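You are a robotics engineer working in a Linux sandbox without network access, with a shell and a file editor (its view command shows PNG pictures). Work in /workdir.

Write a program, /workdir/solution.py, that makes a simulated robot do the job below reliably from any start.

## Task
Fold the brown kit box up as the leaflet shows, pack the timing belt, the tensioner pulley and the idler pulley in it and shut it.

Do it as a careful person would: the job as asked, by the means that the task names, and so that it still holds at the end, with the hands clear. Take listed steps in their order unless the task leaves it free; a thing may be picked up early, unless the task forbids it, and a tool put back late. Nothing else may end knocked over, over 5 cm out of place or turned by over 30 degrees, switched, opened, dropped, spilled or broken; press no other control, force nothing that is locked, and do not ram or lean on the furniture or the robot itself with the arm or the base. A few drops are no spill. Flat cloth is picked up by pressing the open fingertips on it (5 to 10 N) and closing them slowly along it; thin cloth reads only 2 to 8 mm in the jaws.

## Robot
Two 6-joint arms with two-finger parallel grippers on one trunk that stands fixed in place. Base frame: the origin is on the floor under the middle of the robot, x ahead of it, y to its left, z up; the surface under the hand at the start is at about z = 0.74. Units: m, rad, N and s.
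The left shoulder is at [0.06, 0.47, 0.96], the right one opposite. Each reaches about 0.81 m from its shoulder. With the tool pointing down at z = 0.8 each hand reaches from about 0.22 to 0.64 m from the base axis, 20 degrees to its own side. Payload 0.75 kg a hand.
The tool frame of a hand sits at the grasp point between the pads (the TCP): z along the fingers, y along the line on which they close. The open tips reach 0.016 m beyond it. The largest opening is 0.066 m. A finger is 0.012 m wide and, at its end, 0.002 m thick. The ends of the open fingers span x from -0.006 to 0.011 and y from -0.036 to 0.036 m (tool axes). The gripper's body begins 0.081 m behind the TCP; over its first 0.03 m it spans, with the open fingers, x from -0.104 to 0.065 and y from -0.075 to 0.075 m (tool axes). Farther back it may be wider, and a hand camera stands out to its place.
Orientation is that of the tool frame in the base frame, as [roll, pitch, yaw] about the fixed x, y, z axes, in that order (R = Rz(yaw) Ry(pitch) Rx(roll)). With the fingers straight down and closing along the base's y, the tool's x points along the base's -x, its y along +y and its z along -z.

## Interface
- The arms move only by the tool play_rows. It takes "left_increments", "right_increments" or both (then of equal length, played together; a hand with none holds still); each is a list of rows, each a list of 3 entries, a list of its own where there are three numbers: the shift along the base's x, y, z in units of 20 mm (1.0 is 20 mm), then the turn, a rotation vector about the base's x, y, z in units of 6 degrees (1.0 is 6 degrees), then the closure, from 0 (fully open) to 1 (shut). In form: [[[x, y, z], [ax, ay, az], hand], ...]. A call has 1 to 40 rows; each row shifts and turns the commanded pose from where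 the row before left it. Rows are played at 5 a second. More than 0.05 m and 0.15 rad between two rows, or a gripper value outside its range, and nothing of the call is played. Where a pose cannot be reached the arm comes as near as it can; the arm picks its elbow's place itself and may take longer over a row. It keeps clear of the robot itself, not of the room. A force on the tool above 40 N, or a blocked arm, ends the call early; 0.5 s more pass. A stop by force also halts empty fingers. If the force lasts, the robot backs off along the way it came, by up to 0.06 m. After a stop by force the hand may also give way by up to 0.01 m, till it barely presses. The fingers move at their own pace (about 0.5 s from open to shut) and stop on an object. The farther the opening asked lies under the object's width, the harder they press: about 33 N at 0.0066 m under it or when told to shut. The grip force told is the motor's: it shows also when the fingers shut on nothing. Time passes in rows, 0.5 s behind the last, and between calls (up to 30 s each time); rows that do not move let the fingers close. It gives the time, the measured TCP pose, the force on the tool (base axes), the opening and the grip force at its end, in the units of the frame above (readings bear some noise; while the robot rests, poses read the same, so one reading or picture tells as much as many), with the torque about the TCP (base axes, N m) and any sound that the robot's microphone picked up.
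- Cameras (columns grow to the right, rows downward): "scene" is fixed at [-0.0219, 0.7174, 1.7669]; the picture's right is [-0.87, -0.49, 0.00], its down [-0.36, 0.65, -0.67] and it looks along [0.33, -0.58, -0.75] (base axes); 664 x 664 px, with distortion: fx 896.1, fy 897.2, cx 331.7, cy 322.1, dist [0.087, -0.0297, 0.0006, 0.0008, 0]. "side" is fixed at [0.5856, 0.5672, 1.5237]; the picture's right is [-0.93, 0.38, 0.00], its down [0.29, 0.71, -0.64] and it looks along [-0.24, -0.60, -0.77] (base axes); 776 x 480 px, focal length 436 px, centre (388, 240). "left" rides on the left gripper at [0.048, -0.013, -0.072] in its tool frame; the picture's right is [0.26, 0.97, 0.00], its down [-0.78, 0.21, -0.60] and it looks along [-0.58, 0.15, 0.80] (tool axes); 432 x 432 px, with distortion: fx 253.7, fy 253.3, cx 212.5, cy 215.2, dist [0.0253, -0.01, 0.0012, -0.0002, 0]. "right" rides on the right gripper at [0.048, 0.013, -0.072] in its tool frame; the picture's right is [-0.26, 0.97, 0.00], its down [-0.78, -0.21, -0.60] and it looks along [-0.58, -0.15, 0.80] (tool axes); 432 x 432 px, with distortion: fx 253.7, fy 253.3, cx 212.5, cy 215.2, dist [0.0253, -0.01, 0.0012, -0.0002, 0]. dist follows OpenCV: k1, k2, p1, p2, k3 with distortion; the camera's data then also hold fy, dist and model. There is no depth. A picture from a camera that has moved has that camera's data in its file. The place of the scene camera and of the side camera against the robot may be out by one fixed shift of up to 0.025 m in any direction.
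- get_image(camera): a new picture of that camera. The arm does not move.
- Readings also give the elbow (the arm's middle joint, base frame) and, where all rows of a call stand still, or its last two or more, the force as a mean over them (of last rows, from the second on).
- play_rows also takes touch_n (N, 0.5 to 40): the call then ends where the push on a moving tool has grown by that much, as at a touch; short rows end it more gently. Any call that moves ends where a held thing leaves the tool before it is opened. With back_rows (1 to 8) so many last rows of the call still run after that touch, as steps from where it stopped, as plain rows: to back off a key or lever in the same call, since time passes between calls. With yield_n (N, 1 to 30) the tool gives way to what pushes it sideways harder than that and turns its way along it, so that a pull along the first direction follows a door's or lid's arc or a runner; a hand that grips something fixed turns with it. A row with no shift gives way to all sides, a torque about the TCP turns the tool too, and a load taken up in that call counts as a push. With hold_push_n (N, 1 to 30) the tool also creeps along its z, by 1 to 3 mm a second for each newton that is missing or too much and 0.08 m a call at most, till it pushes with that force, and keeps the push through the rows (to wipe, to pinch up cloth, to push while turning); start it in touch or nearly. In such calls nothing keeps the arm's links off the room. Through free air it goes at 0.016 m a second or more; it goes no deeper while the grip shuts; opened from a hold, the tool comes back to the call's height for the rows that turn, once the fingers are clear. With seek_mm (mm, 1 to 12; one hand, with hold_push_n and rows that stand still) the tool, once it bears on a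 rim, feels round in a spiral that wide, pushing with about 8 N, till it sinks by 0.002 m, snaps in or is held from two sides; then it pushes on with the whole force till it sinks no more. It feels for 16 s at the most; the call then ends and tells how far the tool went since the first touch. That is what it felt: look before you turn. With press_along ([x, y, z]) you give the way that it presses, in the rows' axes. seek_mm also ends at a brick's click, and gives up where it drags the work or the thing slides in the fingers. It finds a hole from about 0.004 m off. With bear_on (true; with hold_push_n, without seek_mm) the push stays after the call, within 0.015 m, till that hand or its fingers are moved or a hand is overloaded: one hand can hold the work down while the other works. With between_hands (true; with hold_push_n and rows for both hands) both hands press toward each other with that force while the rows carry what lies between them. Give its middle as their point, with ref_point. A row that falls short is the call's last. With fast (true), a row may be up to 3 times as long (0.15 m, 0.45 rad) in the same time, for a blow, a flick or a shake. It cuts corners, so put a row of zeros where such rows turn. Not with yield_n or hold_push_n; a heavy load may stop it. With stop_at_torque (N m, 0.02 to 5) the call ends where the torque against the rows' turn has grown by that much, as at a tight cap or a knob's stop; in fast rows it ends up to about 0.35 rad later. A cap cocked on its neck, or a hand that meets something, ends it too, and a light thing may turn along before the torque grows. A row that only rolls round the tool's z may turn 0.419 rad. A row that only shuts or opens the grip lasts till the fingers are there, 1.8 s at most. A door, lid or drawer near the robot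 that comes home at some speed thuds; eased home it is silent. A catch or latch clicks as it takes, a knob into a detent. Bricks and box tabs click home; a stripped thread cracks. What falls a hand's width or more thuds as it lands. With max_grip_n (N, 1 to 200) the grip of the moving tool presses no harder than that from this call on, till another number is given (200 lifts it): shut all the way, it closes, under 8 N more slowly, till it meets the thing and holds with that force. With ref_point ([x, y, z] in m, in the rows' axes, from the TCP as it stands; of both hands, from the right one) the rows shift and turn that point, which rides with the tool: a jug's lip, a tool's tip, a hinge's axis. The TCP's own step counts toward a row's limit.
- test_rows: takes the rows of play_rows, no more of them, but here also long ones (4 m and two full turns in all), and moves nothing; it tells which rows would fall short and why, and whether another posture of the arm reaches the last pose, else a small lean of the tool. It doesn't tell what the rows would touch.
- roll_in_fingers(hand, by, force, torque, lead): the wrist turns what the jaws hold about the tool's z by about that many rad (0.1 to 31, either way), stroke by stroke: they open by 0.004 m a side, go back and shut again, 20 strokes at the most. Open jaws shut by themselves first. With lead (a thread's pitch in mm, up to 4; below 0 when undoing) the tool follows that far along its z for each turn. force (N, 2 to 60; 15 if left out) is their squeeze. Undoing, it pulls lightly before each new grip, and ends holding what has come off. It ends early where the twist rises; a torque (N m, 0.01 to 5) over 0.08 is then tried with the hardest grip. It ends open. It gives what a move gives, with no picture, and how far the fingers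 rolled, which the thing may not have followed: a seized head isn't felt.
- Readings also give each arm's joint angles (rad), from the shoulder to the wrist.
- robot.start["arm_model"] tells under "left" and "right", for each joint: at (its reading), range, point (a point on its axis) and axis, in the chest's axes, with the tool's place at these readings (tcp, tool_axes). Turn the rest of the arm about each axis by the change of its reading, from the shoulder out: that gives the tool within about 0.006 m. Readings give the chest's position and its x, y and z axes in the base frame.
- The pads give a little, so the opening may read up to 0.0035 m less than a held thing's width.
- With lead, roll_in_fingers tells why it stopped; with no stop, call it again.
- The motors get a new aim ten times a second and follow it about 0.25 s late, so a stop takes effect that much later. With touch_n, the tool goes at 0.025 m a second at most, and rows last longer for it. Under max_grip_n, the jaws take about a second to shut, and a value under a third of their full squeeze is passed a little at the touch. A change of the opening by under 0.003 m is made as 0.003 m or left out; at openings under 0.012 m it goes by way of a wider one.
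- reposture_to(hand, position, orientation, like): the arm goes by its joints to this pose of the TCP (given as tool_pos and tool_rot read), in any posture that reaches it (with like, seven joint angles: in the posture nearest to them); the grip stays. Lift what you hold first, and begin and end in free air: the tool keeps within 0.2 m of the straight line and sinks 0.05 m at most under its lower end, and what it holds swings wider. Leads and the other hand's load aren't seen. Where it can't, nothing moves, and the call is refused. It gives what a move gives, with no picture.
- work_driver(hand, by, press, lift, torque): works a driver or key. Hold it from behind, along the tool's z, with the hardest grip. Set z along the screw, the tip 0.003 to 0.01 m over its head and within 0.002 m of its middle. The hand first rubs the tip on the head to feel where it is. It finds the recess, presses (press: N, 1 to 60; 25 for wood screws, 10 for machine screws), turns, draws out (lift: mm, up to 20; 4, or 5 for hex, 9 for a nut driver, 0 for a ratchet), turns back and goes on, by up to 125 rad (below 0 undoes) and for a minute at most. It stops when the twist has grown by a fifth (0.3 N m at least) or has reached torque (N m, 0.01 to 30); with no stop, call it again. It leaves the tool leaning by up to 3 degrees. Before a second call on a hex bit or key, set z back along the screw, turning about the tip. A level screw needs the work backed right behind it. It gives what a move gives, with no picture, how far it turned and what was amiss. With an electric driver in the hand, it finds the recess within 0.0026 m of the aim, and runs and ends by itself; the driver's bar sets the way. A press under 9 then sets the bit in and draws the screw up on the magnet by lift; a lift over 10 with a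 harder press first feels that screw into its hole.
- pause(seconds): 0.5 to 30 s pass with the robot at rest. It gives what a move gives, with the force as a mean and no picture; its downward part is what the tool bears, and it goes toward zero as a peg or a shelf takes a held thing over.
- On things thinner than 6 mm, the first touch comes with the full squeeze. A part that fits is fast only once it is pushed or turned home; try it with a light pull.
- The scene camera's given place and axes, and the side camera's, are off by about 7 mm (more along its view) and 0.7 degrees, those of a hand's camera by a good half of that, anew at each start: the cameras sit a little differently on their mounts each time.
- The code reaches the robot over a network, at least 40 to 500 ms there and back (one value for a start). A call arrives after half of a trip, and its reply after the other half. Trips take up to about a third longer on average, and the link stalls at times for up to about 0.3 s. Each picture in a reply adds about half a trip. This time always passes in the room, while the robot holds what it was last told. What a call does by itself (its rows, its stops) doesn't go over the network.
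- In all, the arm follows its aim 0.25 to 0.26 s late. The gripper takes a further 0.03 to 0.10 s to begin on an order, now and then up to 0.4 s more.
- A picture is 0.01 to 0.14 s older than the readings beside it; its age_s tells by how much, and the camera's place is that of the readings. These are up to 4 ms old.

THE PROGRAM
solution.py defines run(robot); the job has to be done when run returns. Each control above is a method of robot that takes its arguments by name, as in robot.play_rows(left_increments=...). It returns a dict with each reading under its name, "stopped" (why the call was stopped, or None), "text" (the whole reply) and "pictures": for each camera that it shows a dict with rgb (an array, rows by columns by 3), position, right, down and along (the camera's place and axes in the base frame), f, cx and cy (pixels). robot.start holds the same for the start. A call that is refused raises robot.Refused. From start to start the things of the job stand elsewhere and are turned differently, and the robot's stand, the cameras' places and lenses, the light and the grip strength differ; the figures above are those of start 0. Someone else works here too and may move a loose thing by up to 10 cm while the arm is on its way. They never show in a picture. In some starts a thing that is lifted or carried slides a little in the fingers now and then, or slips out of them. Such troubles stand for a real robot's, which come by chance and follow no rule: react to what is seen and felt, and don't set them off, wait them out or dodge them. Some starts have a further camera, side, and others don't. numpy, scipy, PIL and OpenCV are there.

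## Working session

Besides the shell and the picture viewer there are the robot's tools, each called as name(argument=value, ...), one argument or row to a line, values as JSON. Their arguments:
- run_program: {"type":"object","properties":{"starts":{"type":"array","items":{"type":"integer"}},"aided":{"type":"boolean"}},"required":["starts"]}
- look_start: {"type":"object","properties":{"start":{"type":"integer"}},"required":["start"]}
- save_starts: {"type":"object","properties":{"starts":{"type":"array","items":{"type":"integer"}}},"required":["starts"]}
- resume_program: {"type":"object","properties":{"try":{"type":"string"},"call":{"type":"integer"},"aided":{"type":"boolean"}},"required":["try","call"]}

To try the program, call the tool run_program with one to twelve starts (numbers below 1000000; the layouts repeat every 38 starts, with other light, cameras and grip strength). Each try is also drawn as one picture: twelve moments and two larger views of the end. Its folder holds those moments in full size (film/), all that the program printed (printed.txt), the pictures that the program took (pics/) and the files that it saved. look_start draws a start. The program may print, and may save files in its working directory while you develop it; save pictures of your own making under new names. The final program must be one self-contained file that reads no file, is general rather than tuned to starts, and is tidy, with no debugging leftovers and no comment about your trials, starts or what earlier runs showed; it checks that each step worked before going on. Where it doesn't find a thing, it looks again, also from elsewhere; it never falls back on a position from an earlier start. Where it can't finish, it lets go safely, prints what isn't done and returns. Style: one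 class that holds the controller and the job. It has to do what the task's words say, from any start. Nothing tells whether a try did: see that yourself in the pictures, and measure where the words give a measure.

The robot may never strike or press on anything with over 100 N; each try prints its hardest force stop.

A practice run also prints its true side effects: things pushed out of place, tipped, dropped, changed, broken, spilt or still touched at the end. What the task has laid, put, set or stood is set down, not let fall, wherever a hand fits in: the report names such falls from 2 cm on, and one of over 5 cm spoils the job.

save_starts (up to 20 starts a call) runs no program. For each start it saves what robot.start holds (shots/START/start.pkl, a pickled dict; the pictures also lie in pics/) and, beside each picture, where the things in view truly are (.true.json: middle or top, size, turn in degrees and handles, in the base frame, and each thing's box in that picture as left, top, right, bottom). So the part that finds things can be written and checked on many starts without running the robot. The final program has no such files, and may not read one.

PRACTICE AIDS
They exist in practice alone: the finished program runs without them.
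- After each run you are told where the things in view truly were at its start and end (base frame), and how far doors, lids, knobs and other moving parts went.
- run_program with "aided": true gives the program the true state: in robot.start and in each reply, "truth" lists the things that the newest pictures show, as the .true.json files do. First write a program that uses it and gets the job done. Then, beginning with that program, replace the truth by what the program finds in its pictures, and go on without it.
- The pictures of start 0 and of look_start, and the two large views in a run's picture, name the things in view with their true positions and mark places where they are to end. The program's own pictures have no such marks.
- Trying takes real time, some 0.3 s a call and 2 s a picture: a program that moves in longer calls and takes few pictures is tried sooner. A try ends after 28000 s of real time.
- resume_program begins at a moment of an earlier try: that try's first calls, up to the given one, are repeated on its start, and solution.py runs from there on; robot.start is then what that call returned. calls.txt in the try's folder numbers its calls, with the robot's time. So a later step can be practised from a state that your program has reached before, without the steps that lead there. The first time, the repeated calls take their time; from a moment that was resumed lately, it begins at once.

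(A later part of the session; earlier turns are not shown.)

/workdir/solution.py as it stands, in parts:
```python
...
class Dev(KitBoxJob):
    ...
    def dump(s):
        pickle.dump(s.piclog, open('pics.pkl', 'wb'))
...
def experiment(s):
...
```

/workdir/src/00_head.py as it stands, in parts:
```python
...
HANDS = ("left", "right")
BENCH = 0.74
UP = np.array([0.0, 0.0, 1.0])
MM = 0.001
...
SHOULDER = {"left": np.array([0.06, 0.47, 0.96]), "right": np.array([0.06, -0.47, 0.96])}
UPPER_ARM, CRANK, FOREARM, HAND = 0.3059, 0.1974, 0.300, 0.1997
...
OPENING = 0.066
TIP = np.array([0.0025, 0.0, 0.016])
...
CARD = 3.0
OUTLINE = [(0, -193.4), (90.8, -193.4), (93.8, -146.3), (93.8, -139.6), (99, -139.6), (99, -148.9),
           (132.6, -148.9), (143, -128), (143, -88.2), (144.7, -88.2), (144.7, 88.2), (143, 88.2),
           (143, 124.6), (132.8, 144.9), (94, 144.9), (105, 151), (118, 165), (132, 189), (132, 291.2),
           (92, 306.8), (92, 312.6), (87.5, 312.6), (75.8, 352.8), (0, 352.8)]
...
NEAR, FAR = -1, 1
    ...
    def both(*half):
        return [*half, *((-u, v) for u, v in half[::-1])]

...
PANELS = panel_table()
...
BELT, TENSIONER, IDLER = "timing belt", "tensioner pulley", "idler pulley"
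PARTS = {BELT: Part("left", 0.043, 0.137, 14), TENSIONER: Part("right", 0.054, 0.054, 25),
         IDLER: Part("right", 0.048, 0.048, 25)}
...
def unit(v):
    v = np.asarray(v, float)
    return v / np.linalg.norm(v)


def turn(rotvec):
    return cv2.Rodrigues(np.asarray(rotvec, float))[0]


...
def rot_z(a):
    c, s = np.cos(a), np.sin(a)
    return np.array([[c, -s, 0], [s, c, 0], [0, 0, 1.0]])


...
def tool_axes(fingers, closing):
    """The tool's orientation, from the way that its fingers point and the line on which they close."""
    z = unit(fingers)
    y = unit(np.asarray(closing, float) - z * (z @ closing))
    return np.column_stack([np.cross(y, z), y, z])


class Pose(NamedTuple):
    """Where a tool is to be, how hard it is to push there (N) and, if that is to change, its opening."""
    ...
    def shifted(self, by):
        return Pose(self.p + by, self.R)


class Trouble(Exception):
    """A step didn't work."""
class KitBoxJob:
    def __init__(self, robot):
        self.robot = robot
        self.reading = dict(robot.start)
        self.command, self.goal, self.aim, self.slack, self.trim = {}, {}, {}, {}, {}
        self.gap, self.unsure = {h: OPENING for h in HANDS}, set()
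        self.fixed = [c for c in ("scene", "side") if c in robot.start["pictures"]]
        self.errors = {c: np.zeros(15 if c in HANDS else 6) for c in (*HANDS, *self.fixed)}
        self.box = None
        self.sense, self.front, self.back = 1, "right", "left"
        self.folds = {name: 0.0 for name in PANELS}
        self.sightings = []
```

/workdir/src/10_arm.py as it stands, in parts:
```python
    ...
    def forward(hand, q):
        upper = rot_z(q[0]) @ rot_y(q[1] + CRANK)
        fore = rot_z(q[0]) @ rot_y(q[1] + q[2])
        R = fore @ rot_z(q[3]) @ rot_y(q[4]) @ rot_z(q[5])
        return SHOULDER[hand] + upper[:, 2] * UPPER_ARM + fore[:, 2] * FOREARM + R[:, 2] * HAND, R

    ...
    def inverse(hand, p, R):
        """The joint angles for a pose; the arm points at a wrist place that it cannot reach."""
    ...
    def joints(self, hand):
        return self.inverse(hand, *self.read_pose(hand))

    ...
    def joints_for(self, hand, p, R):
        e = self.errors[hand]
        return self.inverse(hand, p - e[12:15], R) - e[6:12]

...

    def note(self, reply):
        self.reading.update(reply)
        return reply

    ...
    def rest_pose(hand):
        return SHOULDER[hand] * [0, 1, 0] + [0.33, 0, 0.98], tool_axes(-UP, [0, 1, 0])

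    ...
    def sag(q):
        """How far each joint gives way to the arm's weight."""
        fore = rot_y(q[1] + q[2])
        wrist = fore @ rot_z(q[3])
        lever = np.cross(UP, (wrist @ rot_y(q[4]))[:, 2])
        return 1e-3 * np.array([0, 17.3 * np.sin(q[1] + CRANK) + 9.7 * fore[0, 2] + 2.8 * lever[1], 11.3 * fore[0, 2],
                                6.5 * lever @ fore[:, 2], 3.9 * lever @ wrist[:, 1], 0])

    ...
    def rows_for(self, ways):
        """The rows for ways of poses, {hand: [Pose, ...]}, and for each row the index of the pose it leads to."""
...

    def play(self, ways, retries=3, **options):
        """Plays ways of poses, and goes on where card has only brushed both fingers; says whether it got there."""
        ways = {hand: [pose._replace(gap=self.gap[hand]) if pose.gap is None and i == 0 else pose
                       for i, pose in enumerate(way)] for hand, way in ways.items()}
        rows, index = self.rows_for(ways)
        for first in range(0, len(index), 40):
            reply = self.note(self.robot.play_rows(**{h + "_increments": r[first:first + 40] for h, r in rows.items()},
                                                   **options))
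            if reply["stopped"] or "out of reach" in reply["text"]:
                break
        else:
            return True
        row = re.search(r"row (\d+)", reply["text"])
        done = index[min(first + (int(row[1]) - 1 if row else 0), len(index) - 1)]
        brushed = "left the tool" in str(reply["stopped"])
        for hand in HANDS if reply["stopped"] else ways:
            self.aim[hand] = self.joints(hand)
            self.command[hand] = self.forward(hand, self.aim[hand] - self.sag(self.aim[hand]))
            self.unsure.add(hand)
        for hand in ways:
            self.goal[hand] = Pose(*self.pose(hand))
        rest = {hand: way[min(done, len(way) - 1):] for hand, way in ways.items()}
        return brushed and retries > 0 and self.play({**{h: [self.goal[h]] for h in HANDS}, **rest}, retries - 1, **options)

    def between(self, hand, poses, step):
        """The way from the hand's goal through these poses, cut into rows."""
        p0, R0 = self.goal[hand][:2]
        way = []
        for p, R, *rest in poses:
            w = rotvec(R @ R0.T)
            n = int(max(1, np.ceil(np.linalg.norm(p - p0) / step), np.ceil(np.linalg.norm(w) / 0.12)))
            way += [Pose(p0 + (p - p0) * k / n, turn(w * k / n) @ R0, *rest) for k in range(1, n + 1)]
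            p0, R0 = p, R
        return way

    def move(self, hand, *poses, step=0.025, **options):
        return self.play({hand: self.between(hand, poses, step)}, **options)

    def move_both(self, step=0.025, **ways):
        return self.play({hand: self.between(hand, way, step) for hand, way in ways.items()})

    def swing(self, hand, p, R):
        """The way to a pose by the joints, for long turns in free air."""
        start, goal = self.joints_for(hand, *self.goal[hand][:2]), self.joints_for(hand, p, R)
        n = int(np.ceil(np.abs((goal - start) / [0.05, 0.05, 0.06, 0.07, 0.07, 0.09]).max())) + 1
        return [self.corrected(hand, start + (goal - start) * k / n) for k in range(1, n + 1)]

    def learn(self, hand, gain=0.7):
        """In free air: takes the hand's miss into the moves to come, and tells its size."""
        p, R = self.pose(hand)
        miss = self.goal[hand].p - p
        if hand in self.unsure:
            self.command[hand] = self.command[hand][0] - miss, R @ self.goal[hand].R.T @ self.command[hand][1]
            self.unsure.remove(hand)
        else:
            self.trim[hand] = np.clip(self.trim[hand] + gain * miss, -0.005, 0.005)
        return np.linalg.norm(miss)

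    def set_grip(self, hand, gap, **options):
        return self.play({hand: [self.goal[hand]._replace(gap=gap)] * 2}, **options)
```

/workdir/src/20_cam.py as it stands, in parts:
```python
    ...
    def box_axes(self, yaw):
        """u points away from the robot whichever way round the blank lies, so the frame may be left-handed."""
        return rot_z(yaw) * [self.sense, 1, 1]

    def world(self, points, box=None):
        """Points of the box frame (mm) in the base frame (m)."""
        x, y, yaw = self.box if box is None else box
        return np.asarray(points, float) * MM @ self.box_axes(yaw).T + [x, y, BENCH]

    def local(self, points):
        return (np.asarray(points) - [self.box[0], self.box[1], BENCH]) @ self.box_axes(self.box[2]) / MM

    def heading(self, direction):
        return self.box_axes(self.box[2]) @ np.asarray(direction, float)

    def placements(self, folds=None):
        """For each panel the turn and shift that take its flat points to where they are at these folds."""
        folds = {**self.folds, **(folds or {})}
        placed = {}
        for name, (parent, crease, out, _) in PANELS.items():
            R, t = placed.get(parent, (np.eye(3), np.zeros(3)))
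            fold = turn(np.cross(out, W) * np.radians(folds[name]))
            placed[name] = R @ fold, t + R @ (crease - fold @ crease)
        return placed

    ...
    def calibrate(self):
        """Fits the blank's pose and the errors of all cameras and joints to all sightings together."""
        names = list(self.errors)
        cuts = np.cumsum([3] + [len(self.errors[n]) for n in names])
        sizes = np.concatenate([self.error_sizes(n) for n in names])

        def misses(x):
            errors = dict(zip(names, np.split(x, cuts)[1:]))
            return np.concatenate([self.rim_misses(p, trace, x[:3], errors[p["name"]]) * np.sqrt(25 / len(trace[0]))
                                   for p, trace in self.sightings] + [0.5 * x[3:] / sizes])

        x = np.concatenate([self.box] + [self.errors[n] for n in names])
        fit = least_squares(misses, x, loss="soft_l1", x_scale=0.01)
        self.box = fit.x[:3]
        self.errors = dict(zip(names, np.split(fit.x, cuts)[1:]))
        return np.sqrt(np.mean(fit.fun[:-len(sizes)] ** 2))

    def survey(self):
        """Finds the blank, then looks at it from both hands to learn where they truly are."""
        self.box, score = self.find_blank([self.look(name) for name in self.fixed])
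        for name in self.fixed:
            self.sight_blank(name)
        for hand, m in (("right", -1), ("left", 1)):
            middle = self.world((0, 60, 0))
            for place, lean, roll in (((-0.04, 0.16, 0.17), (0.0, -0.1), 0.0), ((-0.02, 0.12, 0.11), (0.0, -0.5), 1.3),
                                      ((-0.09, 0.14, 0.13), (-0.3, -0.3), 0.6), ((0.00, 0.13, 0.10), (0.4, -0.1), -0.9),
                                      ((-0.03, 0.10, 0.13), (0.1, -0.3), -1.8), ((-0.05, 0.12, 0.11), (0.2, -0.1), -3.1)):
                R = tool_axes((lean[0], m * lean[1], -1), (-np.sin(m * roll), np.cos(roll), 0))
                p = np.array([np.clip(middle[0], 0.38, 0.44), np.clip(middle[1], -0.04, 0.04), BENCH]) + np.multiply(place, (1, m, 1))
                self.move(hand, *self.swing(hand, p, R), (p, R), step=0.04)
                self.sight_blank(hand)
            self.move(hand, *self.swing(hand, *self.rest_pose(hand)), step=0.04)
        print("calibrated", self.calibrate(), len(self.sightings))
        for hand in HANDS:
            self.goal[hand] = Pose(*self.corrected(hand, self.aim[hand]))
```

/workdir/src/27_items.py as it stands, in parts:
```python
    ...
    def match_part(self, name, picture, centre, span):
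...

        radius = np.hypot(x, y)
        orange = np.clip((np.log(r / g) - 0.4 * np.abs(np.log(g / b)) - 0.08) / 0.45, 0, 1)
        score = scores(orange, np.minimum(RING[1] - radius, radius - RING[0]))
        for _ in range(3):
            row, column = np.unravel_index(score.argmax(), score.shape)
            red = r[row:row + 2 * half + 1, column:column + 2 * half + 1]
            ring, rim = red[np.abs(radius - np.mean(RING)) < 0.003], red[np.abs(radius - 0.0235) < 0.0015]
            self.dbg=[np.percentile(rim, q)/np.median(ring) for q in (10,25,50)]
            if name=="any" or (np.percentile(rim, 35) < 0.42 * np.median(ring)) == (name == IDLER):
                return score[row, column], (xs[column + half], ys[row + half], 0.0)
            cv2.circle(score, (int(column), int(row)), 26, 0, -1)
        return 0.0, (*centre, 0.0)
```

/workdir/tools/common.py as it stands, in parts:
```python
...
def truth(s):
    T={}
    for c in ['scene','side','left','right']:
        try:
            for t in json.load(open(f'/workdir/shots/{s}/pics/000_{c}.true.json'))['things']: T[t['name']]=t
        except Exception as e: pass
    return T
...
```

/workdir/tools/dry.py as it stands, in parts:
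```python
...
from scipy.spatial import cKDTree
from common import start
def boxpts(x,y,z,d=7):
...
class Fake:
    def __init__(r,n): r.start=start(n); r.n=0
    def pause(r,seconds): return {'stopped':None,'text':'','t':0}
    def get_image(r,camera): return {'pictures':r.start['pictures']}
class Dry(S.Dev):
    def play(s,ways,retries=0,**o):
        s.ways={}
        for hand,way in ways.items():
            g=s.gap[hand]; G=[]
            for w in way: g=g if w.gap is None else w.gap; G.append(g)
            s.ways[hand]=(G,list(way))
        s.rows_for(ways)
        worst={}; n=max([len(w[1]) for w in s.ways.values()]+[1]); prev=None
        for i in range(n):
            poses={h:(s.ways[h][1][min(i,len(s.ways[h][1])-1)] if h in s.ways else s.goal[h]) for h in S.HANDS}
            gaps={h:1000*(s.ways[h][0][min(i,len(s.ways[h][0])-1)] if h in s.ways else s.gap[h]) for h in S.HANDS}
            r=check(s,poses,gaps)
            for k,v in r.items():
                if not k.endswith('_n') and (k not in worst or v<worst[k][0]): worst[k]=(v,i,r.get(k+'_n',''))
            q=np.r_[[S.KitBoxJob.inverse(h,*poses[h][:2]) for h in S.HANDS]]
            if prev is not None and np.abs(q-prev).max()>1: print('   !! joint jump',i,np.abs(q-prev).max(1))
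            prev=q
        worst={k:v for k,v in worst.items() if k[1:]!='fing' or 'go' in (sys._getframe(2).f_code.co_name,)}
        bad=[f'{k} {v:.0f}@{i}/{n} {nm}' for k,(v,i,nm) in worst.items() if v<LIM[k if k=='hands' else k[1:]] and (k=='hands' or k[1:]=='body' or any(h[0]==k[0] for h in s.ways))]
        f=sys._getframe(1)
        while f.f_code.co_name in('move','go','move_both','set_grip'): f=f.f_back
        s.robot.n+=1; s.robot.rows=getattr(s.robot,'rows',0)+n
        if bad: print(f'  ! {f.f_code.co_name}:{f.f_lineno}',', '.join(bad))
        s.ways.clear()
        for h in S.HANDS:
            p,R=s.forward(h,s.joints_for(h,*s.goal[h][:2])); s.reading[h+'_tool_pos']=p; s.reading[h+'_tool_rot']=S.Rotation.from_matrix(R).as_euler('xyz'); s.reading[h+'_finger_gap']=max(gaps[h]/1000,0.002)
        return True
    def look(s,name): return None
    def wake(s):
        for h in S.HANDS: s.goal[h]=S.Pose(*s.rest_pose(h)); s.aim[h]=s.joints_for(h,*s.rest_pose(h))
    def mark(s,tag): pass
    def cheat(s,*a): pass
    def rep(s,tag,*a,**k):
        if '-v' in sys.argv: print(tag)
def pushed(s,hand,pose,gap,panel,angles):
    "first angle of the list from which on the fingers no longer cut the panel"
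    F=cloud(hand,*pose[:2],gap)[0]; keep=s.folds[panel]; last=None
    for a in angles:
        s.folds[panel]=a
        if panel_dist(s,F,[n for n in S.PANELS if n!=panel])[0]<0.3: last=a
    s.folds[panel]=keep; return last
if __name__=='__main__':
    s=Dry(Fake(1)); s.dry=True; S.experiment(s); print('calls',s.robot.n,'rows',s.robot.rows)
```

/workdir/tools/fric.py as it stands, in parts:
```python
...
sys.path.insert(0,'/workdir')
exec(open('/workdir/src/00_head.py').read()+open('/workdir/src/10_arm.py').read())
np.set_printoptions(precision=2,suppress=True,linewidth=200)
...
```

```bash
cd /workdir && mkdir -p old && cp -r src exp/lib.py old/ && python3 - <<'EOF'
p='/workdir/src/27_items.py'; t=open(p).read()
t=t.replace('''            self.dbg=[np.percentile(rim, q)/np.median(ring) for q in (10,25,50)]
            if name=="any" or (np.percentile(rim, 35) < 0.42 * np.median(ring)) == (name == IDLER):''','''            if (np.percentile(rim, 20) < 0.58 * np.median(ring)) == (name == IDLER):''')
t+='''
    def find_part(self, name):
        """Where a part lies, as the cameras see it from afar; its hand looks from more places if need be."""
        hand = PARTS[name].hand
        m = np.sign(SHOULDER[hand][1])
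        for x, y, z in ((0.40, 0.40, 1.0), (0.54, 0.33, 0.97), (0.30, 0.36, 0.97), (0.52, 0.52, 0.95), (0.40, 0.12, 1.02)):
            self.rise(hand, self.safe_height(hand))
            self.gap[hand] = OPENING
            self.go(hand, Pose(np.array([x, m * y, z]), tool_axes((0.15, 0, -1), V)))
            for camera in (hand, *self.fixed):
                score, place = self.match_part(name, self.look(camera), (0.5, m * 0.27), (0.28, 0.41))
                if score > (0.74 if camera == hand else 0.7):
                    return np.array(place)
        raise Trouble(f"the {name} isn't to be seen")
'''
open(p,'w').write(t)

p='/workdir/src/00_head.py'; t=open(p).read()
t=t.replace('''def turn(rotvec):''','''def cos_sin(degrees):
    return np.cos(np.radians(degrees)), np.sin(np.radians(degrees))


def blend(keys, steps):
    """The values on the way from the first of these keys through the others, in so many steps each."""
    keys = np.array(keys, float)
    return [a + (b - a) * k / steps for a, b in zip(keys, keys[1:]) for k in range(1, steps + 1)]


def turn(rotvec):''',1)
t=t.replace('''        return Pose(self.p + by, self.R)
''','''        return self._replace(p=self.p + by)

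    def drawn_back(self, by):
        return self.shifted(-by * self.R[:, 2])

    def turned(self, Q, centre):
        return self._replace(p=centre + Q @ (self.p - centre), R=Q @ self.R)
''')
t=t.replace('''        self.sightings = []''','''        self.sightings, self.pins, self.packed = [], {}, set()''')
open(p,'w').write(t)

p='/workdir/src/10_arm.py'; t=open(p).read()
a=t.index('    def play('); b=t.index('    def between(')
t=t[:a]+'''    def play(self, ways, retries=3, **options):
        """Plays ways of poses, and goes on where card has only brushed both fingers."""
        ways = {hand: [pose._replace(gap=self.gap[hand]) if pose.gap is None and i == 0 else pose
                       for i, pose in enumerate(way)] for hand, way in ways.items()}
        rows, index = self.rows_for(ways)
        for first in range(0, len(index), 40):
            reply = self.note(self.robot.play_rows(**{h + "_increments": r[first:first + 40] for h, r in rows.items()},
                                                   **options))
            if reply["stopped"] or "out of reach" in reply["text"]:
                break
        else:
            return
        row = re.search(r"row (\\d+)", reply["text"])
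        done = index[min(first + (int(row[1]) - 1 if row else 0), len(index) - 1)]
        for hand in HANDS if reply["stopped"] else ways:
            self.aim[hand] = self.joints(hand)
            self.command[hand] = self.forward(hand, self.aim[hand] - self.sag(self.aim[hand]))
            self.unsure.add(hand)
        for hand in ways:
            self.goal[hand] = Pose(*self.pose(hand))
        if "left the tool" not in str(reply["stopped"]) or not retries:
            raise Trouble(reply["stopped"] or "a pose is out of reach")
        rest = {hand: way[min(done, len(way) - 1):] for hand, way in ways.items()}
        self.play({**{hand: [self.goal[hand]] for hand in HANDS}, **rest}, retries - 1, **options)

'''+t[b:]
t=t.replace("        return self.play({hand: self.between(hand, poses, step)}, **options)","        self.play({hand: self.between(hand, poses, step)}, **options)")
t=t.replace("        return self.play({hand: self.between(hand, way, step) for","        self.play({hand: self.between(hand, way, step) for")
t=t.replace("        return self.play({hand: [self.goal[hand]._replace(gap=gap)] * 2}, **options)","""        self.play({hand: [self.goal[hand]._replace(gap=gap)] * 2}, **options)

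    def opening(self, hand):
        return self.reading[hand + "_finger_gap"]

    def wait(self, seconds):
        self.note(self.robot.pause(seconds=seconds))""")
t=t.replace('''takes the hand's miss into the moves to come, and tells its size."""''','''takes the hand's miss into the moves to come."""''').replace("        return np.linalg.norm(miss)\n","")
t=t.replace("    def note(self, reply):\n        self.reading.update(reply)\n","    def note(self, reply):\n        self.reading.update(reply)\n")
open(p,'w').write(t)

p='/workdir/src/20_cam.py'; t=open(p).read()
t=t.replace('''    def placements(self''','''    def rotation(self, axis, degrees):
        """A turn about an axis of the box frame, in the base frame."""
        return turn(self.heading(axis) * self.sense * np.radians(degrees))

    def placements(self''')
t=t.replace('''        print("calibrated", self.calibrate(), len(self.sightings))
''','''        self.calibrate()
        if np.cos(self.box[2]) < 0:
            self.sense, self.front, self.back = -1, "left", "right"
''')
t=t.replace("        return np.sqrt(np.mean(fit.fun[:-len(sizes)] ** 2))\n","")
open(p,'w').write(t)
EOF
cat > src/30_touch.py <<'EOF'

    # ------------------------------------------------------- hands in the box frame

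    def stance(self, camera, lean_u=0.0, lean_v=0.0):
        """Tool axes: upright with the hand's camera toward that direction, then leant (degrees) so that the
        fingers point that far toward +u and +v."""
        fingers = unit([np.tan(np.radians(lean_u)), np.tan(np.radians(lean_v)), -1])
        axis = np.cross(-W, fingers)
        return self.axes(turn(axis / np.sinc(np.arccos(-fingers[2]) / np.pi)) @ unit(camera), fingers)

    def axes(self, camera, fingers):
        x, z = self.heading(camera), self.heading(fingers)
        return np.column_stack([x, np.cross(z, x), z])

    @staticmethod
    def lean_for(hand, place):
        """How far a tool has to lean away from its shoulder to reach a place in the base frame."""
        distance = np.linalg.norm((place - SHOULDER[hand])[:2])
        return np.degrees(np.arcsin(np.clip((distance - 0.555) / (HAND + TIP[2]), 0, 0.75)))

    def reaching(self, hand, place, least):
        """Tool axes leant away from the shoulder, by at least so many degrees, and enough to reach the place."""
        way = unit((place - SHOULDER[hand]) * [1, 1, 0])
        c, s = cos_sin(max(least, self.lean_for(hand, place)))
        return tool_axes(s * way - c * UP, np.cross(UP, way))

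    def at(self, point, R, finger=None, push=(0, 0, 0), gap=None):
        """The pose that puts a fingertip on a point (mm): the one on that side, or the middle between both."""
        side = 0 if finger is None else np.sign(R[:, 1] @ self.heading(finger))
        tip = TIP + [0, side * (OPENING if gap is None else gap) / 2, 0]
        return Pose(self.world(point) - R @ tip, R, self.heading(push), gap)

    def fingertip(self, hand, finger=None):
        p, R = self.pose(hand)
        side = 0 if finger is None else np.sign(R[:, 1] @ self.heading(finger))
        return self.local(p + R @ (TIP + [0, side * self.opening(hand) / 2, 0]))

    def on(self, panel, point, folds=None):
        """Where a point of a panel, given as on the flat blank, is."""
        R, t = self.placements(folds)[panel]
        return R @ np.asarray(point, float) + t

    def go(self, hand, *poses):
        """By the joints to the first pose, and straight on through the others."""
        self.move(hand, *self.swing(hand, *poses[0][:2]), *poses[1:], step=0.035)

    def approach(self, hand, gap, *poses):
        """Goes through free air with this opening, to a pose just short of the work."""
        if hand in self.pins:
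            self.rise(hand)
        self.gap[hand] = gap
        self.go(hand, *poses)
        self.learn(hand)

    def rise(self, hand, height=85):
        """Goes straight up till the fingertips are at least so high (mm)."""
        p, R = self.goal[hand][:2]
        self.pins.pop(hand, None)
        way = BENCH + height * MM - (p + R @ TIP)[2]
        if way > 0.005:
            self.move(hand, (p + UP * way, R))

    def safe_height(self, hand):
        return 255 if hand == self.back and self.folds["back wall"] > 10 else 95

    def pin(self, hand, point, force, lean):
        """Holds the card down on the bench with the shut fingertips, unless it does so already."""
        if self.pins.get(hand) == point:
            return
        R, spot = self.stance((-1, -0.3 * np.sign(lean[1]), 0), *lean), np.array([*point, 0.0])
        self.approach(hand, 0, self.at(spot + 90 * W, R), self.at(spot + 14 * W, R))
        self.move(hand, self.at(spot + 6 * W, R), *[self.at(spot + 5 * W, R, push=-f * W) for f in (8, force)])
        self.pins[hand] = point

    def grip_card(self, hand, pose):
        """Shuts the jaws gently on a panel, and feels whether it is there."""
        self.move(hand, *[pose._replace(gap=gap) for gap in (0.05, 0.035, 0.02, 0.01, 0, 0, 0)])
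        if self.opening(hand) < 0.0008:
            raise Trouble("the jaws missed the card")

    def release_card(self, hand, pose, back):
        self.move(hand, pose._replace(gap=0.01), pose._replace(gap=0.02), pose.drawn_back(back))

    def overlook(self):
        """Brings the free hands to where their cameras see the box from the front and from the back."""
        ways = {}
        for hand, m in ((self.front, -1), (self.back, 1)):
            if hand not in self.pins:
                self.rise(hand, self.safe_height(hand))
                spot = (-20, 235, 280) if self.safe_height(hand) > 200 else (-20, 150 * m, 200)
                self.gap[hand] = OPENING
                ways[hand] = self.swing(hand, *self.at(spot, self.stance(m * V, 0, -15 * m))[:2])
        self.move_both(0.04, **ways)
        for hand in ways:
            self.learn(hand)
        return [self.look(name) for name in (*ways, *self.fixed)]

    def let_go(self):
        """Eases both hands off whatever they touch or hold, and draws them back."""
        for hand in HANDS:
            self.goal[hand] = Pose(*self.pose(hand))
        for hand in (self.back, self.front):
            pose = self.goal[hand]
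            gap = min(self.opening(hand) + 0.016, OPENING)
            self.play({hand: [pose._replace(gap=gap)] * 3}, max_grip_n=200)
            self.move(hand, pose.drawn_back(0.05), step=0.012)
            self.learn(hand)
        self.pins.clear()
EOF
cat > src/40_fold.py <<'EOF'

    # ------------------------------------------------------------ sides and ears

    def bench_pose(self):
        """Where the blank is folded: in front of the robot, its front toward one hand and its lid toward the other."""
        return self.posed(0.43, -0.08, 0)

    def posed(self, x, y, degrees):
        """A pose of the box, given as for a box whose front is on the robot's right."""
        yaw = np.radians(degrees) if self.sense > 0 else np.pi - np.radians(degrees)
        return np.array([x, self.sense * y, self.box[2] + (yaw - self.box[2] + np.pi) % (2 * np.pi) - np.pi])

    def slide_blank(self):
        """Drags the flat blank to its place with one fingertip of each hand."""
        spots = {self.front: np.array([0, -100, CARD + 1]), self.back: np.array([30, 190, CARD + 1])}
        start, end = self.box, self.bench_pose()

        def pose(hand, up=0, force=0, drag=0):
            place = self.world(spots[hand])
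            way = self.world(spots[hand], end) - self.world(spots[hand], start)
            pose = self.at(spots[hand] + up * W, self.reaching(hand, place, 25))
            return pose._replace(push=drag * way / (np.linalg.norm(way) + 0.005) - force * UP)

        for hand in HANDS:
            self.approach(hand, 0, pose(hand, 70), pose(hand, 12))
        ways = {hand: [pose(hand, 3), pose(hand, 0, 4), pose(hand, 0, 8)] for hand in HANDS}
        for self.box in blend([start, end], 14):
            for hand in HANDS:
                ways[hand].append(pose(hand, 0, 8, 3))
        self.play({hand: way + [pose(hand, 0, 6), pose(hand, 4), pose(hand, 30)] for hand, way in ways.items()})

    def swung(self, panel, angle):
        """The way out along a panel from its crease, and its inner face's normal, at a fold angle."""
        R = self.placements({panel: angle})[panel][0]
        return R @ PANELS[panel][2], R[:, 2]

    def pick_up_ear(self, k):
        """Presses a fingertip against a flat front ear's edge and raises that by friction, on an arc about its crease."""
        hand, R, edge = self.front, self.stance(-U, 6 + 6 * k, 5), np.array([118.0 * k, -148.9, 0])
        self.pin(self.back, (5, 60), 20, (20, -42))
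        self.approach(hand, OPENING, self.at(edge - 8 * V + 85 * W, R, -V), self.at(edge - 8 * V + 10 * W, R, -V))
        self.move(hand, self.at(edge - 5 * V + 3 * W, R, -V), self.at(edge - 5 * V, R, -V, -5 * W))
        edge[2] = self.fingertip(hand, -V)[2]
        self.move(hand, *[self.at(edge, R, -V, push * V - 4 * W) for push in (3, 6.5, 10)])
        crease = self.fingertip(hand, -V) + 60.7 * V
        rays = [s * W - c * V for c, s in map(cos_sin, range(0, 61, 5))]
        self.move(hand, *[self.at(crease + 60.7 * ray, R, -V, -9 * ray) for ray in rays],
                  self.at(crease + 60.7 * rays[-1], R, -V, -3 * rays[-1]), self.at(crease + 68.7 * rays[-1], R, -V))
        self.folds["front ear", k] = 27

    def lift_side(self, k):
        """Grips the raised front ear, and with it lifts the side far enough for a finger to get behind that."""
        hand, (ray, normal) = self.front, self.swung(("front ear", k), 50)
        R = self.rotation(normal, -14 if k == NEAR else 0) @ self.stance(-U, 0, 40)
        spot = np.array([131 * k, -88.2, CARD / 2]) + 16 * ray
        self.pin(self.back, (5, 60), 20, (20, -42))
        self.approach(hand, OPENING, self.at((131 * k, -175, 70), R, -V), self.at((131 * k, -166, 12), R, -V))
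        self.move(hand, self.at((131 * k, -156, 6), R, -V), self.at((131 * k, -120, 7), R, -V), self.at(spot - 5 * normal, R, -V),
                  *[self.at(spot - 5 * normal, R, -V, gap=gap) for gap in (0.055, 0.044, 0.033, 0.022, 0.013)],
                  *[self.at(spot, R, gap=0)] * 4)
        if self.opening(hand) < 0.0008:
            raise Trouble("the jaws missed the ear")
        way = [self.at(spot, R).turned(self.rotation(V, -k * a), self.world((96.5 * k, 0, CARD / 2))) for a in range(5, 51, 5)]
        self.move(hand, *way)
        self.wait(4)
        self.move(hand, *way[:3:-1])
        self.release_card(hand, way[4], 0.06)
        self.folds.update({("side", k): 25, ("front ear", k): 27})

    def sweep_way(self, k, R, angles, force):
        """Poses in which the outer fingertip bears on a side near its edge, at these fold angles."""
        side, out = ("side", k), k * U
        down = unit(R[:, 2] @ self.box_axes(self.box[2]) * [1, 0, 1])
        pad = k * np.cross(V, down)
        way = []
        for angle in angles:
            ray, normal = self.swung(side, angle)
            edge = self.on(side, (144.7 * k, -60, 0), {side: angle})
            if down @ normal < 0:
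                way.append(self.at(edge + down * np.clip((3 - edge[2]) / down[2], 0, 12), R, out, force * pad))
            else:
                way.append(self.at(edge - 9 * ray, R, out, force * normal))
        return way

    def sweep_side(self, k):
        """Pushes a lifted side up and far over, so that it springs back to upright.  Half way, the other finger
        twists the front ear outward, which would else prop the side up."""
        hand, side, out = self.front, ("side", k), k * U
        R = self.stance(-V, 15, 3) if k == NEAR else self.stance(V, -8, 25)
        self.pin(self.back, (5, 60), 20, (20, -42))
        self.approach(hand, OPENING, *[self.at((151.7 * k, -60, w), R, out) for w in (85, 5)])
        spot = self.on(side, (135.7 * k, -60, 0), {side: 88})
        twist = [self.at(spot + 6 * cos_sin(a)[1] * out, turn(R[:, 2] * np.radians(-k * self.sense * a)) @ R, out + V, -5 * out)
                 for a in np.linspace(0, 83 - 3 * k, 14)]
        self.move(hand, *self.sweep_way(k, R, (20, 24), 1), *self.sweep_way(k, R, (28, 32, 36), 3),
                  *self.sweep_way(k, R, range(40, 91, 5), 5))
        self.move(hand, *twist)
        self.move(hand, *twist[::-2], twist[0], *self.sweep_way(k, R, range(95, 121, 5), 5),
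                  *self.sweep_way(k, R, range(125, 151, 5), 6), *self.sweep_way(k, R, np.linspace(154, 168, 5), 7))
        self.wait(10)
        self.move(hand, *self.sweep_way(k, R, np.linspace(168, 75, 8), 0))
        self.folds.update({side: 88, ("front ear", k): -20, ("back ear", k): -20})

    def turn_ear(self, k):
        """Grips a front ear from above and turns it in."""
        hand, ear, side = self.front, ("front ear", k), ("side", k)

        def pose(angle, slope=85, up=0):
            folds = {ear: angle, side: slope}
            Q = self.placements(folds)[ear][0]
            return self.at(self.on(ear, ((125 + up) * k, -124.2, CARD / 2), folds), self.axes(-k * Q @ V, -k * Q @ U))

        start, slope = self.folds[ear], np.clip(self.folds[side], 82, 92)
        self.pin(self.back, (-10, 62), 12, (12, -40))
        self.approach(hand, OPENING, pose(start, slope, 60), pose(start, slope, 28))
        self.move(hand, pose(start, slope), step=0.012)
        self.grip_card(hand, pose(start, slope))
        self.move(hand, *map(pose, np.linspace(start, 140, 24)))
        self.wait(6)
        self.move(hand, *map(pose, np.linspace(140, 80, 9)))
        self.release_card(hand, pose(80), 0.05)
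        self.folds.update({ear: 82, side: 85})

    def sweep_ear(self, k):
        """Pushes a back ear in with the shut fingers."""
        hand, ear = self.back, ("back ear", k)
        R = self.reaching(hand, self.world((110 * k, 85, 0)), 15)

        def pose(angle):
            return self.at(self.on(ear, (142 * k, 130.2, -10), {ear: angle}), R).drawn_back(-0.018)

        start = self.folds[ear] - 30
        self.rise(hand, 95)
        self.pin(self.front, (-10, -62), 12, (5, 35))
        self.approach(hand, 0, pose(start).shifted(0.055 * UP), pose(start))
        self.move(hand, *map(pose, np.linspace(start, 148, 21)))
        self.wait(6)
        self.move(hand, *map(pose, np.linspace(148, 65, 7)))
        self.folds[ear] = 84

    # ----------------------------------------------------------------- front wall

    def roll_pose(self, wall, over, u=0):
        """The inner finger behind the inner wall's edge, with the front wall at an angle and the rest rolled so far over."""
        top = np.interp(over, (0, 25, 110), (0, 13, 96))
        folds, total = {"front wall": wall, "wall top": top, "inner wall": over - top}, wall + over
        spot = self.on("inner wall", (u, np.interp(total, (40, 80, 188, 228), (-182, -178, -180, -190)), 0), folds)
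        spot[1] -= np.interp(over, (60, 120), (2, 0))
        lean = np.interp(total, (90, 180, 215, 240), (40, 35, 18, 2))
        gap = np.clip((spot[1] + 93.1 + np.interp(over, (0, 30, 90, 115), (0, 7, 6, 0))) * MM / cos_sin(lean)[0], 0, OPENING)
        push = self.placements(folds)["inner wall"][0][:, 2] * np.interp(total, (30, 90, 120), (1, 2.5, 5))
        if over < 90:
            gap = max(gap, np.interp(wall, (42, 88), (0, 0.05)))
        return self.at(spot, self.stance(-U, 0, lean), V, push * W if over > 90 else push, gap)

    def lift_front(self):
        """One hand tips the box by its near side, the other slips under the front wall and starts its crease."""
        front, back, u = self.front, self.back, -78
        R, hold = self.stance(-U, 0, 40), self.at((-96.5, 10, 26), self.stance(V, 0, -25))
        self.approach(front, 0, self.at((u, -215, 85), R), self.at((u, -215, 9), R))
        self.approach(back, 0.04, hold.shifted(0.07 * UP), hold.shifted(0.03 * UP))
        self.move(back, hold)
        self.set_grip(back, 0)
        if self.opening(back) < 0.0008:
            raise Trouble("the jaws missed the side")
        self.move(back, hold.shifted(0.028 * UP), step=0.008)
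        self.move(front, self.at((u, -178, 6), R), step=0.012)
        self.move(back, hold, hold._replace(push=-12 * UP), step=0.008)
        self.move(front, *[self.roll_pose(a, 0, u) for a in range(15, 56, 5)])
        self.wait(2)
        self.move(front, *[self.roll_pose(a, 0, u) for a in range(45, 10, -8)], self.at((u, -215, 20), R))
        self.move(back, hold, hold._replace(gap=0.01), hold._replace(gap=0.03))
        self.folds["front wall"] = 16

    def roll_front(self):
        """Raises the front wall, rolls the inner wall over the ears, and presses its tabs into their slots."""
        hand, R = self.front, self.stance(-U, 0, 0)
        self.pin(self.back, (15, 55), 20, (12, -30))
        self.approach(hand, 0, *[self.at((0, -210, w), self.stance(-U, 0, 40)) for w in (85, 13)])
        self.move(hand, *[self.roll_pose(wall, 0) for wall in range(15, 86, 5)])
        self.move(hand, *[self.roll_pose(88, over) for over in range(0, 127, 9)])
        self.move(hand, *[self.roll_pose(88, over) for over in (134, 143, 152)])
        self.move(hand, self.at((0, -93.1, 6), R, -V, gap=0.03), self.at((0, -93.1, 4), R, -V, -2 * W, 0.03))
        self.move(hand, *[self.at((0, -93.1 + max(gap * 500, 4.8), 4), R, gap=gap)
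                          for gap in (0.024, 0.018, 0.012, 0, 0) for _ in range(3)])
        for force in (14, 22, 28, 33):
            self.move(hand, *[self.at((0, -88.3, self.fingertip(hand)[2]), R, push=-force * W)] * 3)
            if "click" in self.reading["text"]:
                break
        self.move(hand, *[self.at((0, -88.3, self.fingertip(hand)[2]), R, gap=gap) for gap in (0, 0, 0.024, 0.024)])
        self.folds.update({"front wall": 89.5, "wall top": 81, "inner wall": 98})
        self.folds.update({(name, k): 90 for name in ("side", "front ear") for k in (NEAR, FAR)})

    def rim_pose(self, tilt=0.0, push=0.0, up=0.0):
        """The grip from above on the rolled front wall, with the box tipped forward by so many degrees."""
        pose = self.at((0, -88.3, 20 + up), self.stance(-U), push=-push * W)
        return pose.turned(self.rotation(U, tilt), self.world((0, -93.1, 0)))

    def take_rim(self):
        hand = self.front
        self.approach(hand, 0.04, self.rim_pose(up=75), self.rim_pose(up=40))
        self.move(hand, self.rim_pose(), step=0.015)
        self.set_grip(hand, 0)
        if self.opening(hand) < 0.005:
            raise Trouble("the jaws missed the front wall")

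    def leave_rim(self):
        self.move(self.front, *[self.rim_pose()._replace(gap=gap) for gap in (0, 0, 0.024, 0.024)])

    def carry_box(self, to, push):
        """Takes the box by its front wall to a pose, and holds it down there."""
        self.take_rim()
        way = [self.rim_pose(2, up=3)]
        for self.box in blend([self.box, to], 10):
            way.append(self.rim_pose(2, up=3))
        self.move(self.front, *way, self.rim_pose(), self.rim_pose(0, push / 2), self.rim_pose(0, push))

    # ------------------------------------------------------- back wall, wings and flap

    def wing_pose(self, k, angle, folds=None, slant=30, radius=29):
        """The jaws on a wing at an angle, so far from its crease; they come from the lid's end and slant inward."""
        wing, (c, s) = ("wing", k), cos_sin(slant)
        folds = {**(folds or {}), wing: angle}
        Q = self.placements(folds)[wing][0]
        return self.at(self.on(wing, ((92 + radius) * k, 276, CARD / 2), folds),
                       self.axes(Q @ (s * V - k * c * U), Q @ (-c * V - k * s * U)))

    def raise_back(self):
        """Tips the box forward so that the lid is in the air, grips that by a wing and raises the back wall with it."""
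        front, back, tilt = self.front, self.back, 35
        start, end = self.box, self.posed(0.41, 0.0, 16)

        def pose(wall, lid, tilt=0):
            return self.wing_pose(NEAR, 0, {"base": tilt, "back wall": wall, "lid": lid})

        self.box = end
        grip = pose(self.folds["back wall"] - 1, self.folds["lid"] - 1, tilt)
        self.box = start
        self.approach(back, OPENING, grip.drawn_back(0.11))
        self.take_rim()
        way = [self.rim_pose(t, up=t / 3) for t in (4, 8, 12)]
        for self.box, t in zip(blend([start, end], 10), blend([12, tilt], 10)):
            way.append(self.rim_pose(t, up=4))
        self.move(front, *way, self.rim_pose(tilt))
        try:
            self.move(back, grip.drawn_back(0.035))
            self.learn(back)
            self.move(back, grip, step=0.015)
            self.grip_card(back, grip)
        except Trouble:
            self.move(back, grip._replace(gap=OPENING), grip.drawn_back(0.11))
            self.move(front, *[self.rim_pose(t) for t in blend([tilt, 0], 10)])
            raise
        shares = np.linspace(0, 1, 12)
        self.play({front: [self.rim_pose(tilt * (1 - t), 8 * t * t) for t in shares],
                   back: [pose(40 * t, 18 * t, tilt * (1 - t)) for t in shares]})
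        self.move(back, *[pose(wall, 18) for wall in np.linspace(44, 93, 13)])
        self.wait(6)
        self.move(back, *[pose(*angles) for angles in blend([(93, 18), (44, 6)], 10)])
        self.release_card(back, pose(44, 6), 0.07)
        self.leave_rim()
        self.folds.update({"back wall": 41, "lid": 6})

    def turn_wing(self, k):
        """Grips a wing and turns it in as far as the finger between it and the lid allows."""
        hand, start = self.back, self.folds["wing", k]
        self.carry_box(self.posed(0.41, 0.0, 16), 8)
        grip = self.wing_pose(k, start)
        self.approach(hand, OPENING, grip.drawn_back(0.075).shifted(0.05 * UP), grip.drawn_back(0.075), grip.drawn_back(0.035))
        self.move(hand, grip, step=0.015)
        self.grip_card(hand, grip)
        self.move(hand, *[self.wing_pose(k, angle) for angle in np.linspace(start, 138, 22)])
        self.wait(6)
        self.move(hand, *[self.wing_pose(k, angle) for angle in np.linspace(138, 83, 9)])
        self.release_card(hand, self.wing_pose(k, 83), 0.07)
        self.leave_rim()
        self.folds["wing", k] = 80

    def pinch_wing(self, k):
        """Squeezes a wing and the lid together like pliers, so that the wing springs back to square."""
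        hand = self.back

        def pose(angle):
            half = (180 - angle) / 2
            (c, s), depth = cos_sin(half), np.interp(angle, (95, 120, 145, 160), (34, 39, 52, 56))
            pose = self.wing_pose(k, -half, slant=35, radius=4.3 - depth * c)
            return pose._replace(gap=((depth + min(depth, 40)) * s + CARD * c) * MM)

        self.carry_box(self.posed(0.41, 0.0, 16) if k == FAR else self.posed(0.42, 0.0, -8), 24)
        wide = pose(95)._replace(gap=OPENING)
        outside = [wide.drawn_back(0.07).shifted(0.05 * UP), wide.drawn_back(0.07)]
        self.approach(hand, OPENING, *outside, wide.drawn_back(0.045))
        self.move(hand, wide, step=0.012)
        self.move(hand, *[pose(a) for a in (90, 100, 110, 120, 128, 136, 144, 150, 156, 162, 162) for _ in range(2)])
        self.wait(5)
        self.move(hand, *map(pose, (150, 135, 120, 108, 95)), wide, *outside[::-1])
        self.leave_rim()
        self.folds["wing", k] = 92

    def bend_flap(self):
        """Grips the flap and bends it in; its spring is what holds the lid shut later."""
        hand, start = self.back, [self.folds[name] for name in ("back wall", "lid", "flap")]

        def pose(wall, lid, flap):
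            folds = {"back wall": wall, "lid": lid, "flap": flap}
            return self.at(self.on("flap", (0, 330, CARD / 2), folds), self.axes(-U, -self.placements(folds)["flap"][0] @ V))

        self.carry_box(self.posed(0.40, 0.01, -2), 8)
        grip = pose(*start)
        self.approach(hand, OPENING, grip.drawn_back(0.06), grip.drawn_back(0.04))
        self.move(hand, grip, step=0.015)
        self.grip_card(hand, grip)
        self.move(hand, *[pose(*angles) for angles in blend([start, (38, 0, 115)], 24)])
        self.wait(4)
        self.move(hand, *[pose(*angles) for angles in blend([(38, 0, 115), (44, 0, 68)], 8)])
        self.release_card(hand, pose(44, 0, 68), 0.05)
        self.leave_rim()
        self.folds.update({"back wall": 38, "lid": 7, "flap": 64})

    # ------------------------------------------------------------------- shutting

    def hinge_pose(self, wall, lid, distance, push=0):
        """The upper finger on the lid, so far from its crease; when near that, the lower one is on the back wall."""
        lean = np.interp(lid, (0, 50, 70, 90), (-54, -49.5, -32, -14))
        spot = self.on("lid", (0, 139.6 + distance, 0), {"back wall": wall, "lid": lid})
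        return self.at(spot, self.stance(-U, 0, lean), -V, -push * V, OPENING)

    def shut_lid(self):
        """One hand brings the back wall and the lid over; the other steadies the box, tucks the flap in and presses
        the lid down level."""
        front, back, R = self.front, self.back, self.stance(-U, 0, 50)

        def hold(lid, push):
            return self.hinge_pose(90, lid, np.interp(lid, (50, 70, 90), (55.3, 58.5, 62.6)), push)

        def tuck(lid, flap, radius, push):
            spot = self.on("flap", (0, 312.6 + radius, -1), {"back wall": 90, "lid": lid, "flap": flap})
            return self.at(spot, R, push=push * V)

        def press(lid, up=0, push=0):
            spot = self.on("lid", (0, 292.6, -up), {"back wall": 90, "lid": lid})
            return self.at(spot, self.stance(-U, 0, 25), push=-push * W)

        behind, along = self.hinge_pose(22, 0, 160), self.heading(V)
        self.approach(front, 0, self.at((0, -120, 100), R), self.at((0, -105, 32), R))
        self.move(front, self.at((0, -95, 32), R))
        self.approach(back, OPENING, behind.shifted(0.09 * along + 0.13 * UP), behind.shifted(0.09 * along), behind)
        keys = ((22, 0, 160, 0), (40, 5, 155, 0), (55, 15, 140, 0), (68, 22, 110, 0), (78, 30, 70, 3), (88, 45, 55, 3), (90, 52, 55.5, 3))
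        self.move(back, *[self.hinge_pose(*key) for key in blend(keys, 5)], *[hold(lid, 3) for lid in (54, 56, 58, 60)])
        self.move(front, self.at((0, -140, 32), R))
        self.move(back, *[hold(lid, 3) for lid in (63, 66, 69, 72)])
        self.move(front, *[tuck(72, 60, 28, 0).shifted(-d * along) for d in (0.04, 0.015)])
        self.learn(front)
        keys = blend(((72, 55, 28, 0), (72, 80, 28, 2), (72, 95, 27, 4), (72, 106, 26, 5), (76, 104, 25, 5), (80, 102, 25, 5)), 4)
        self.move_both(**{front: [tuck(*key) for key in keys], back: [hold(key[0], 3 + key[3]) for key in keys]})
        self.move(back, hold(82, 5))
        self.move(front, tuck(80, 102, 25, 0).shifted(0.002 * UP - 0.015 * along), press(80, 15).shifted(-0.05 * along), press(80, 12))
        self.move(front, *[press(lid, 0, 4) for lid in (81, 83, 85, 87, 89)])
        for push in (4, 6, 9, 13):
            self.move(front, press(90, 0, push), press(90, 0, push))
            if self.fingertip(front)[2] < 51.5:
                break
        self.wait(15)
        self.move(back, hold(82, 0).shifted(0.03 * (along + UP)))
        self.move(front, press(90, 20), step=0.005)
        self.folds.update({"back wall": 88, "lid": 92, "flap": 87})
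EOF
cat > src/50_pack.py <<'EOF'

    # ------------------------------------------------------------ handling the parts

    def grasp_axes(self, name, place):
        """Tool axes for taking a part: across the belt, or across the arm's reach for a pulley."""
        hand, point = PARTS[name].hand, np.array([*place[:2], BENCH])
        R = self.reaching(hand, point, 0 if name == BELT else 12)
        if name != BELT:
            return R
        across = rot_z(place[2]) @ V
        return tool_axes(R[:, 2], across * np.sign(across @ R[:, 1]))

    @staticmethod
    def above(place, R, height):
        """The fingertips so high above where they take a part that lies at a place."""
        return Pose(np.array([*place[:2], BENCH + 0.005 + height]) - R @ TIP, R)

    def take(self, name, place):
        """Homes in on a part with the hand's camera, and grips it; gives its place and the tool's axes."""
        part = PARTS[name]
        for height, span in ((0.10, 0.13), (0.035, 0.04)):
            R = self.grasp_axes(name, place)
            self.approach(part.hand, OPENING, self.above(place, R, height))
            score, place = self.match_part(name, self.look(part.hand), place[:2], (span, span))
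            if score < 0.68:
                raise Trouble(f"the {name} is no longer where it was")
        R = self.grasp_axes(name, place)
        self.move(part.hand, self.above(place, R, 0.028), self.above(place, R, 0), step=0.012)
        self.set_grip(part.hand, 0, max_grip_n=part.grip)
        self.wait(1)
        self.check_hold(name)
        return place, R

    def check_hold(self, name):
        part = PARTS[name]
        if abs(self.opening(part.hand) - part.width + 0.0015) > 0.007:
            raise Trouble(f"the {name} isn't in the jaws")

    def transfer(self, name, place, goal, closing, floor=0.0, height=0.035):
        """Carries a part to a goal at that height and sets it down there, with the jaws along a line if one is given."""
        hand = PARTS[name].hand
        place, R = self.take(name, place)
        y = np.cross(UP, goal - SHOULDER[hand]) if closing is None else closing
        turns = [rot_z(np.arctan2(k * y[1], k * y[0]) - np.arctan2(R[1, 1], R[0, 1])) @ R for k in (1, -1)]
        end = min(turns, key=lambda Q: abs(self.inverse(hand, goal + 0.06 * UP, Q)[5]))
        self.move(hand, self.above(place, R, 0.02), self.above(place, R, height))
        self.check_hold(name)
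        self.move(hand, self.above(goal, end, height), self.above(goal, end, min(height, 0.06)))
        self.check_hold(name)
        self.move(hand, self.above(goal, end, floor + 0.006), self.above(goal, end, floor), step=0.012)
        self.set_grip(hand, min(PARTS[name].width + 0.011, OPENING), max_grip_n=200)
        self.move(hand, self.above(goal, end, 0.1))

    def footprint(self, name, place):
        """Points along a part's middle line; it reaches half its width beyond them."""
        reach = (PARTS[name].length - PARTS[name].width) / 2
        return np.array([*place[:2], BENCH]) + np.outer(np.linspace(-reach, reach, 5), rot_z(place[2]) @ U)

    def clearance(self, name, place, box):
        """How far a part at a place is from the flat blank in that pose."""
        outline = self.world([(u, v, 0) for u, v in OUTLINE] + [(-u, v, 0) for u, v in OUTLINE[::-1]], box)
        inside = max(cv2.pointPolygonTest(outline[:, :2].astype(np.float32), tuple(point[:2]), True)
                     for point in self.footprint(name, place))
        return -inside - PARTS[name].width / 2

    def is_awkward(self, name, place):
        """Whether a part lies so far away that it has to be taken anew before it goes into the box."""
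        return self.lean_for(PARTS[name].hand, np.array([*place[:2], BENCH])) > (4 if name == BELT else 16)

    def is_in_the_way(self, name, place):
        end, half = self.bench_pose(), PARTS[name].width / 2
        u, v, _ = ((self.footprint(name, place) - [*end[:2], BENCH]) @ self.box_axes(end[2])).T
        return (np.any((np.abs(u) < 0.185 + half) & (v > -0.255 - half) & (v < 0.375 + half))
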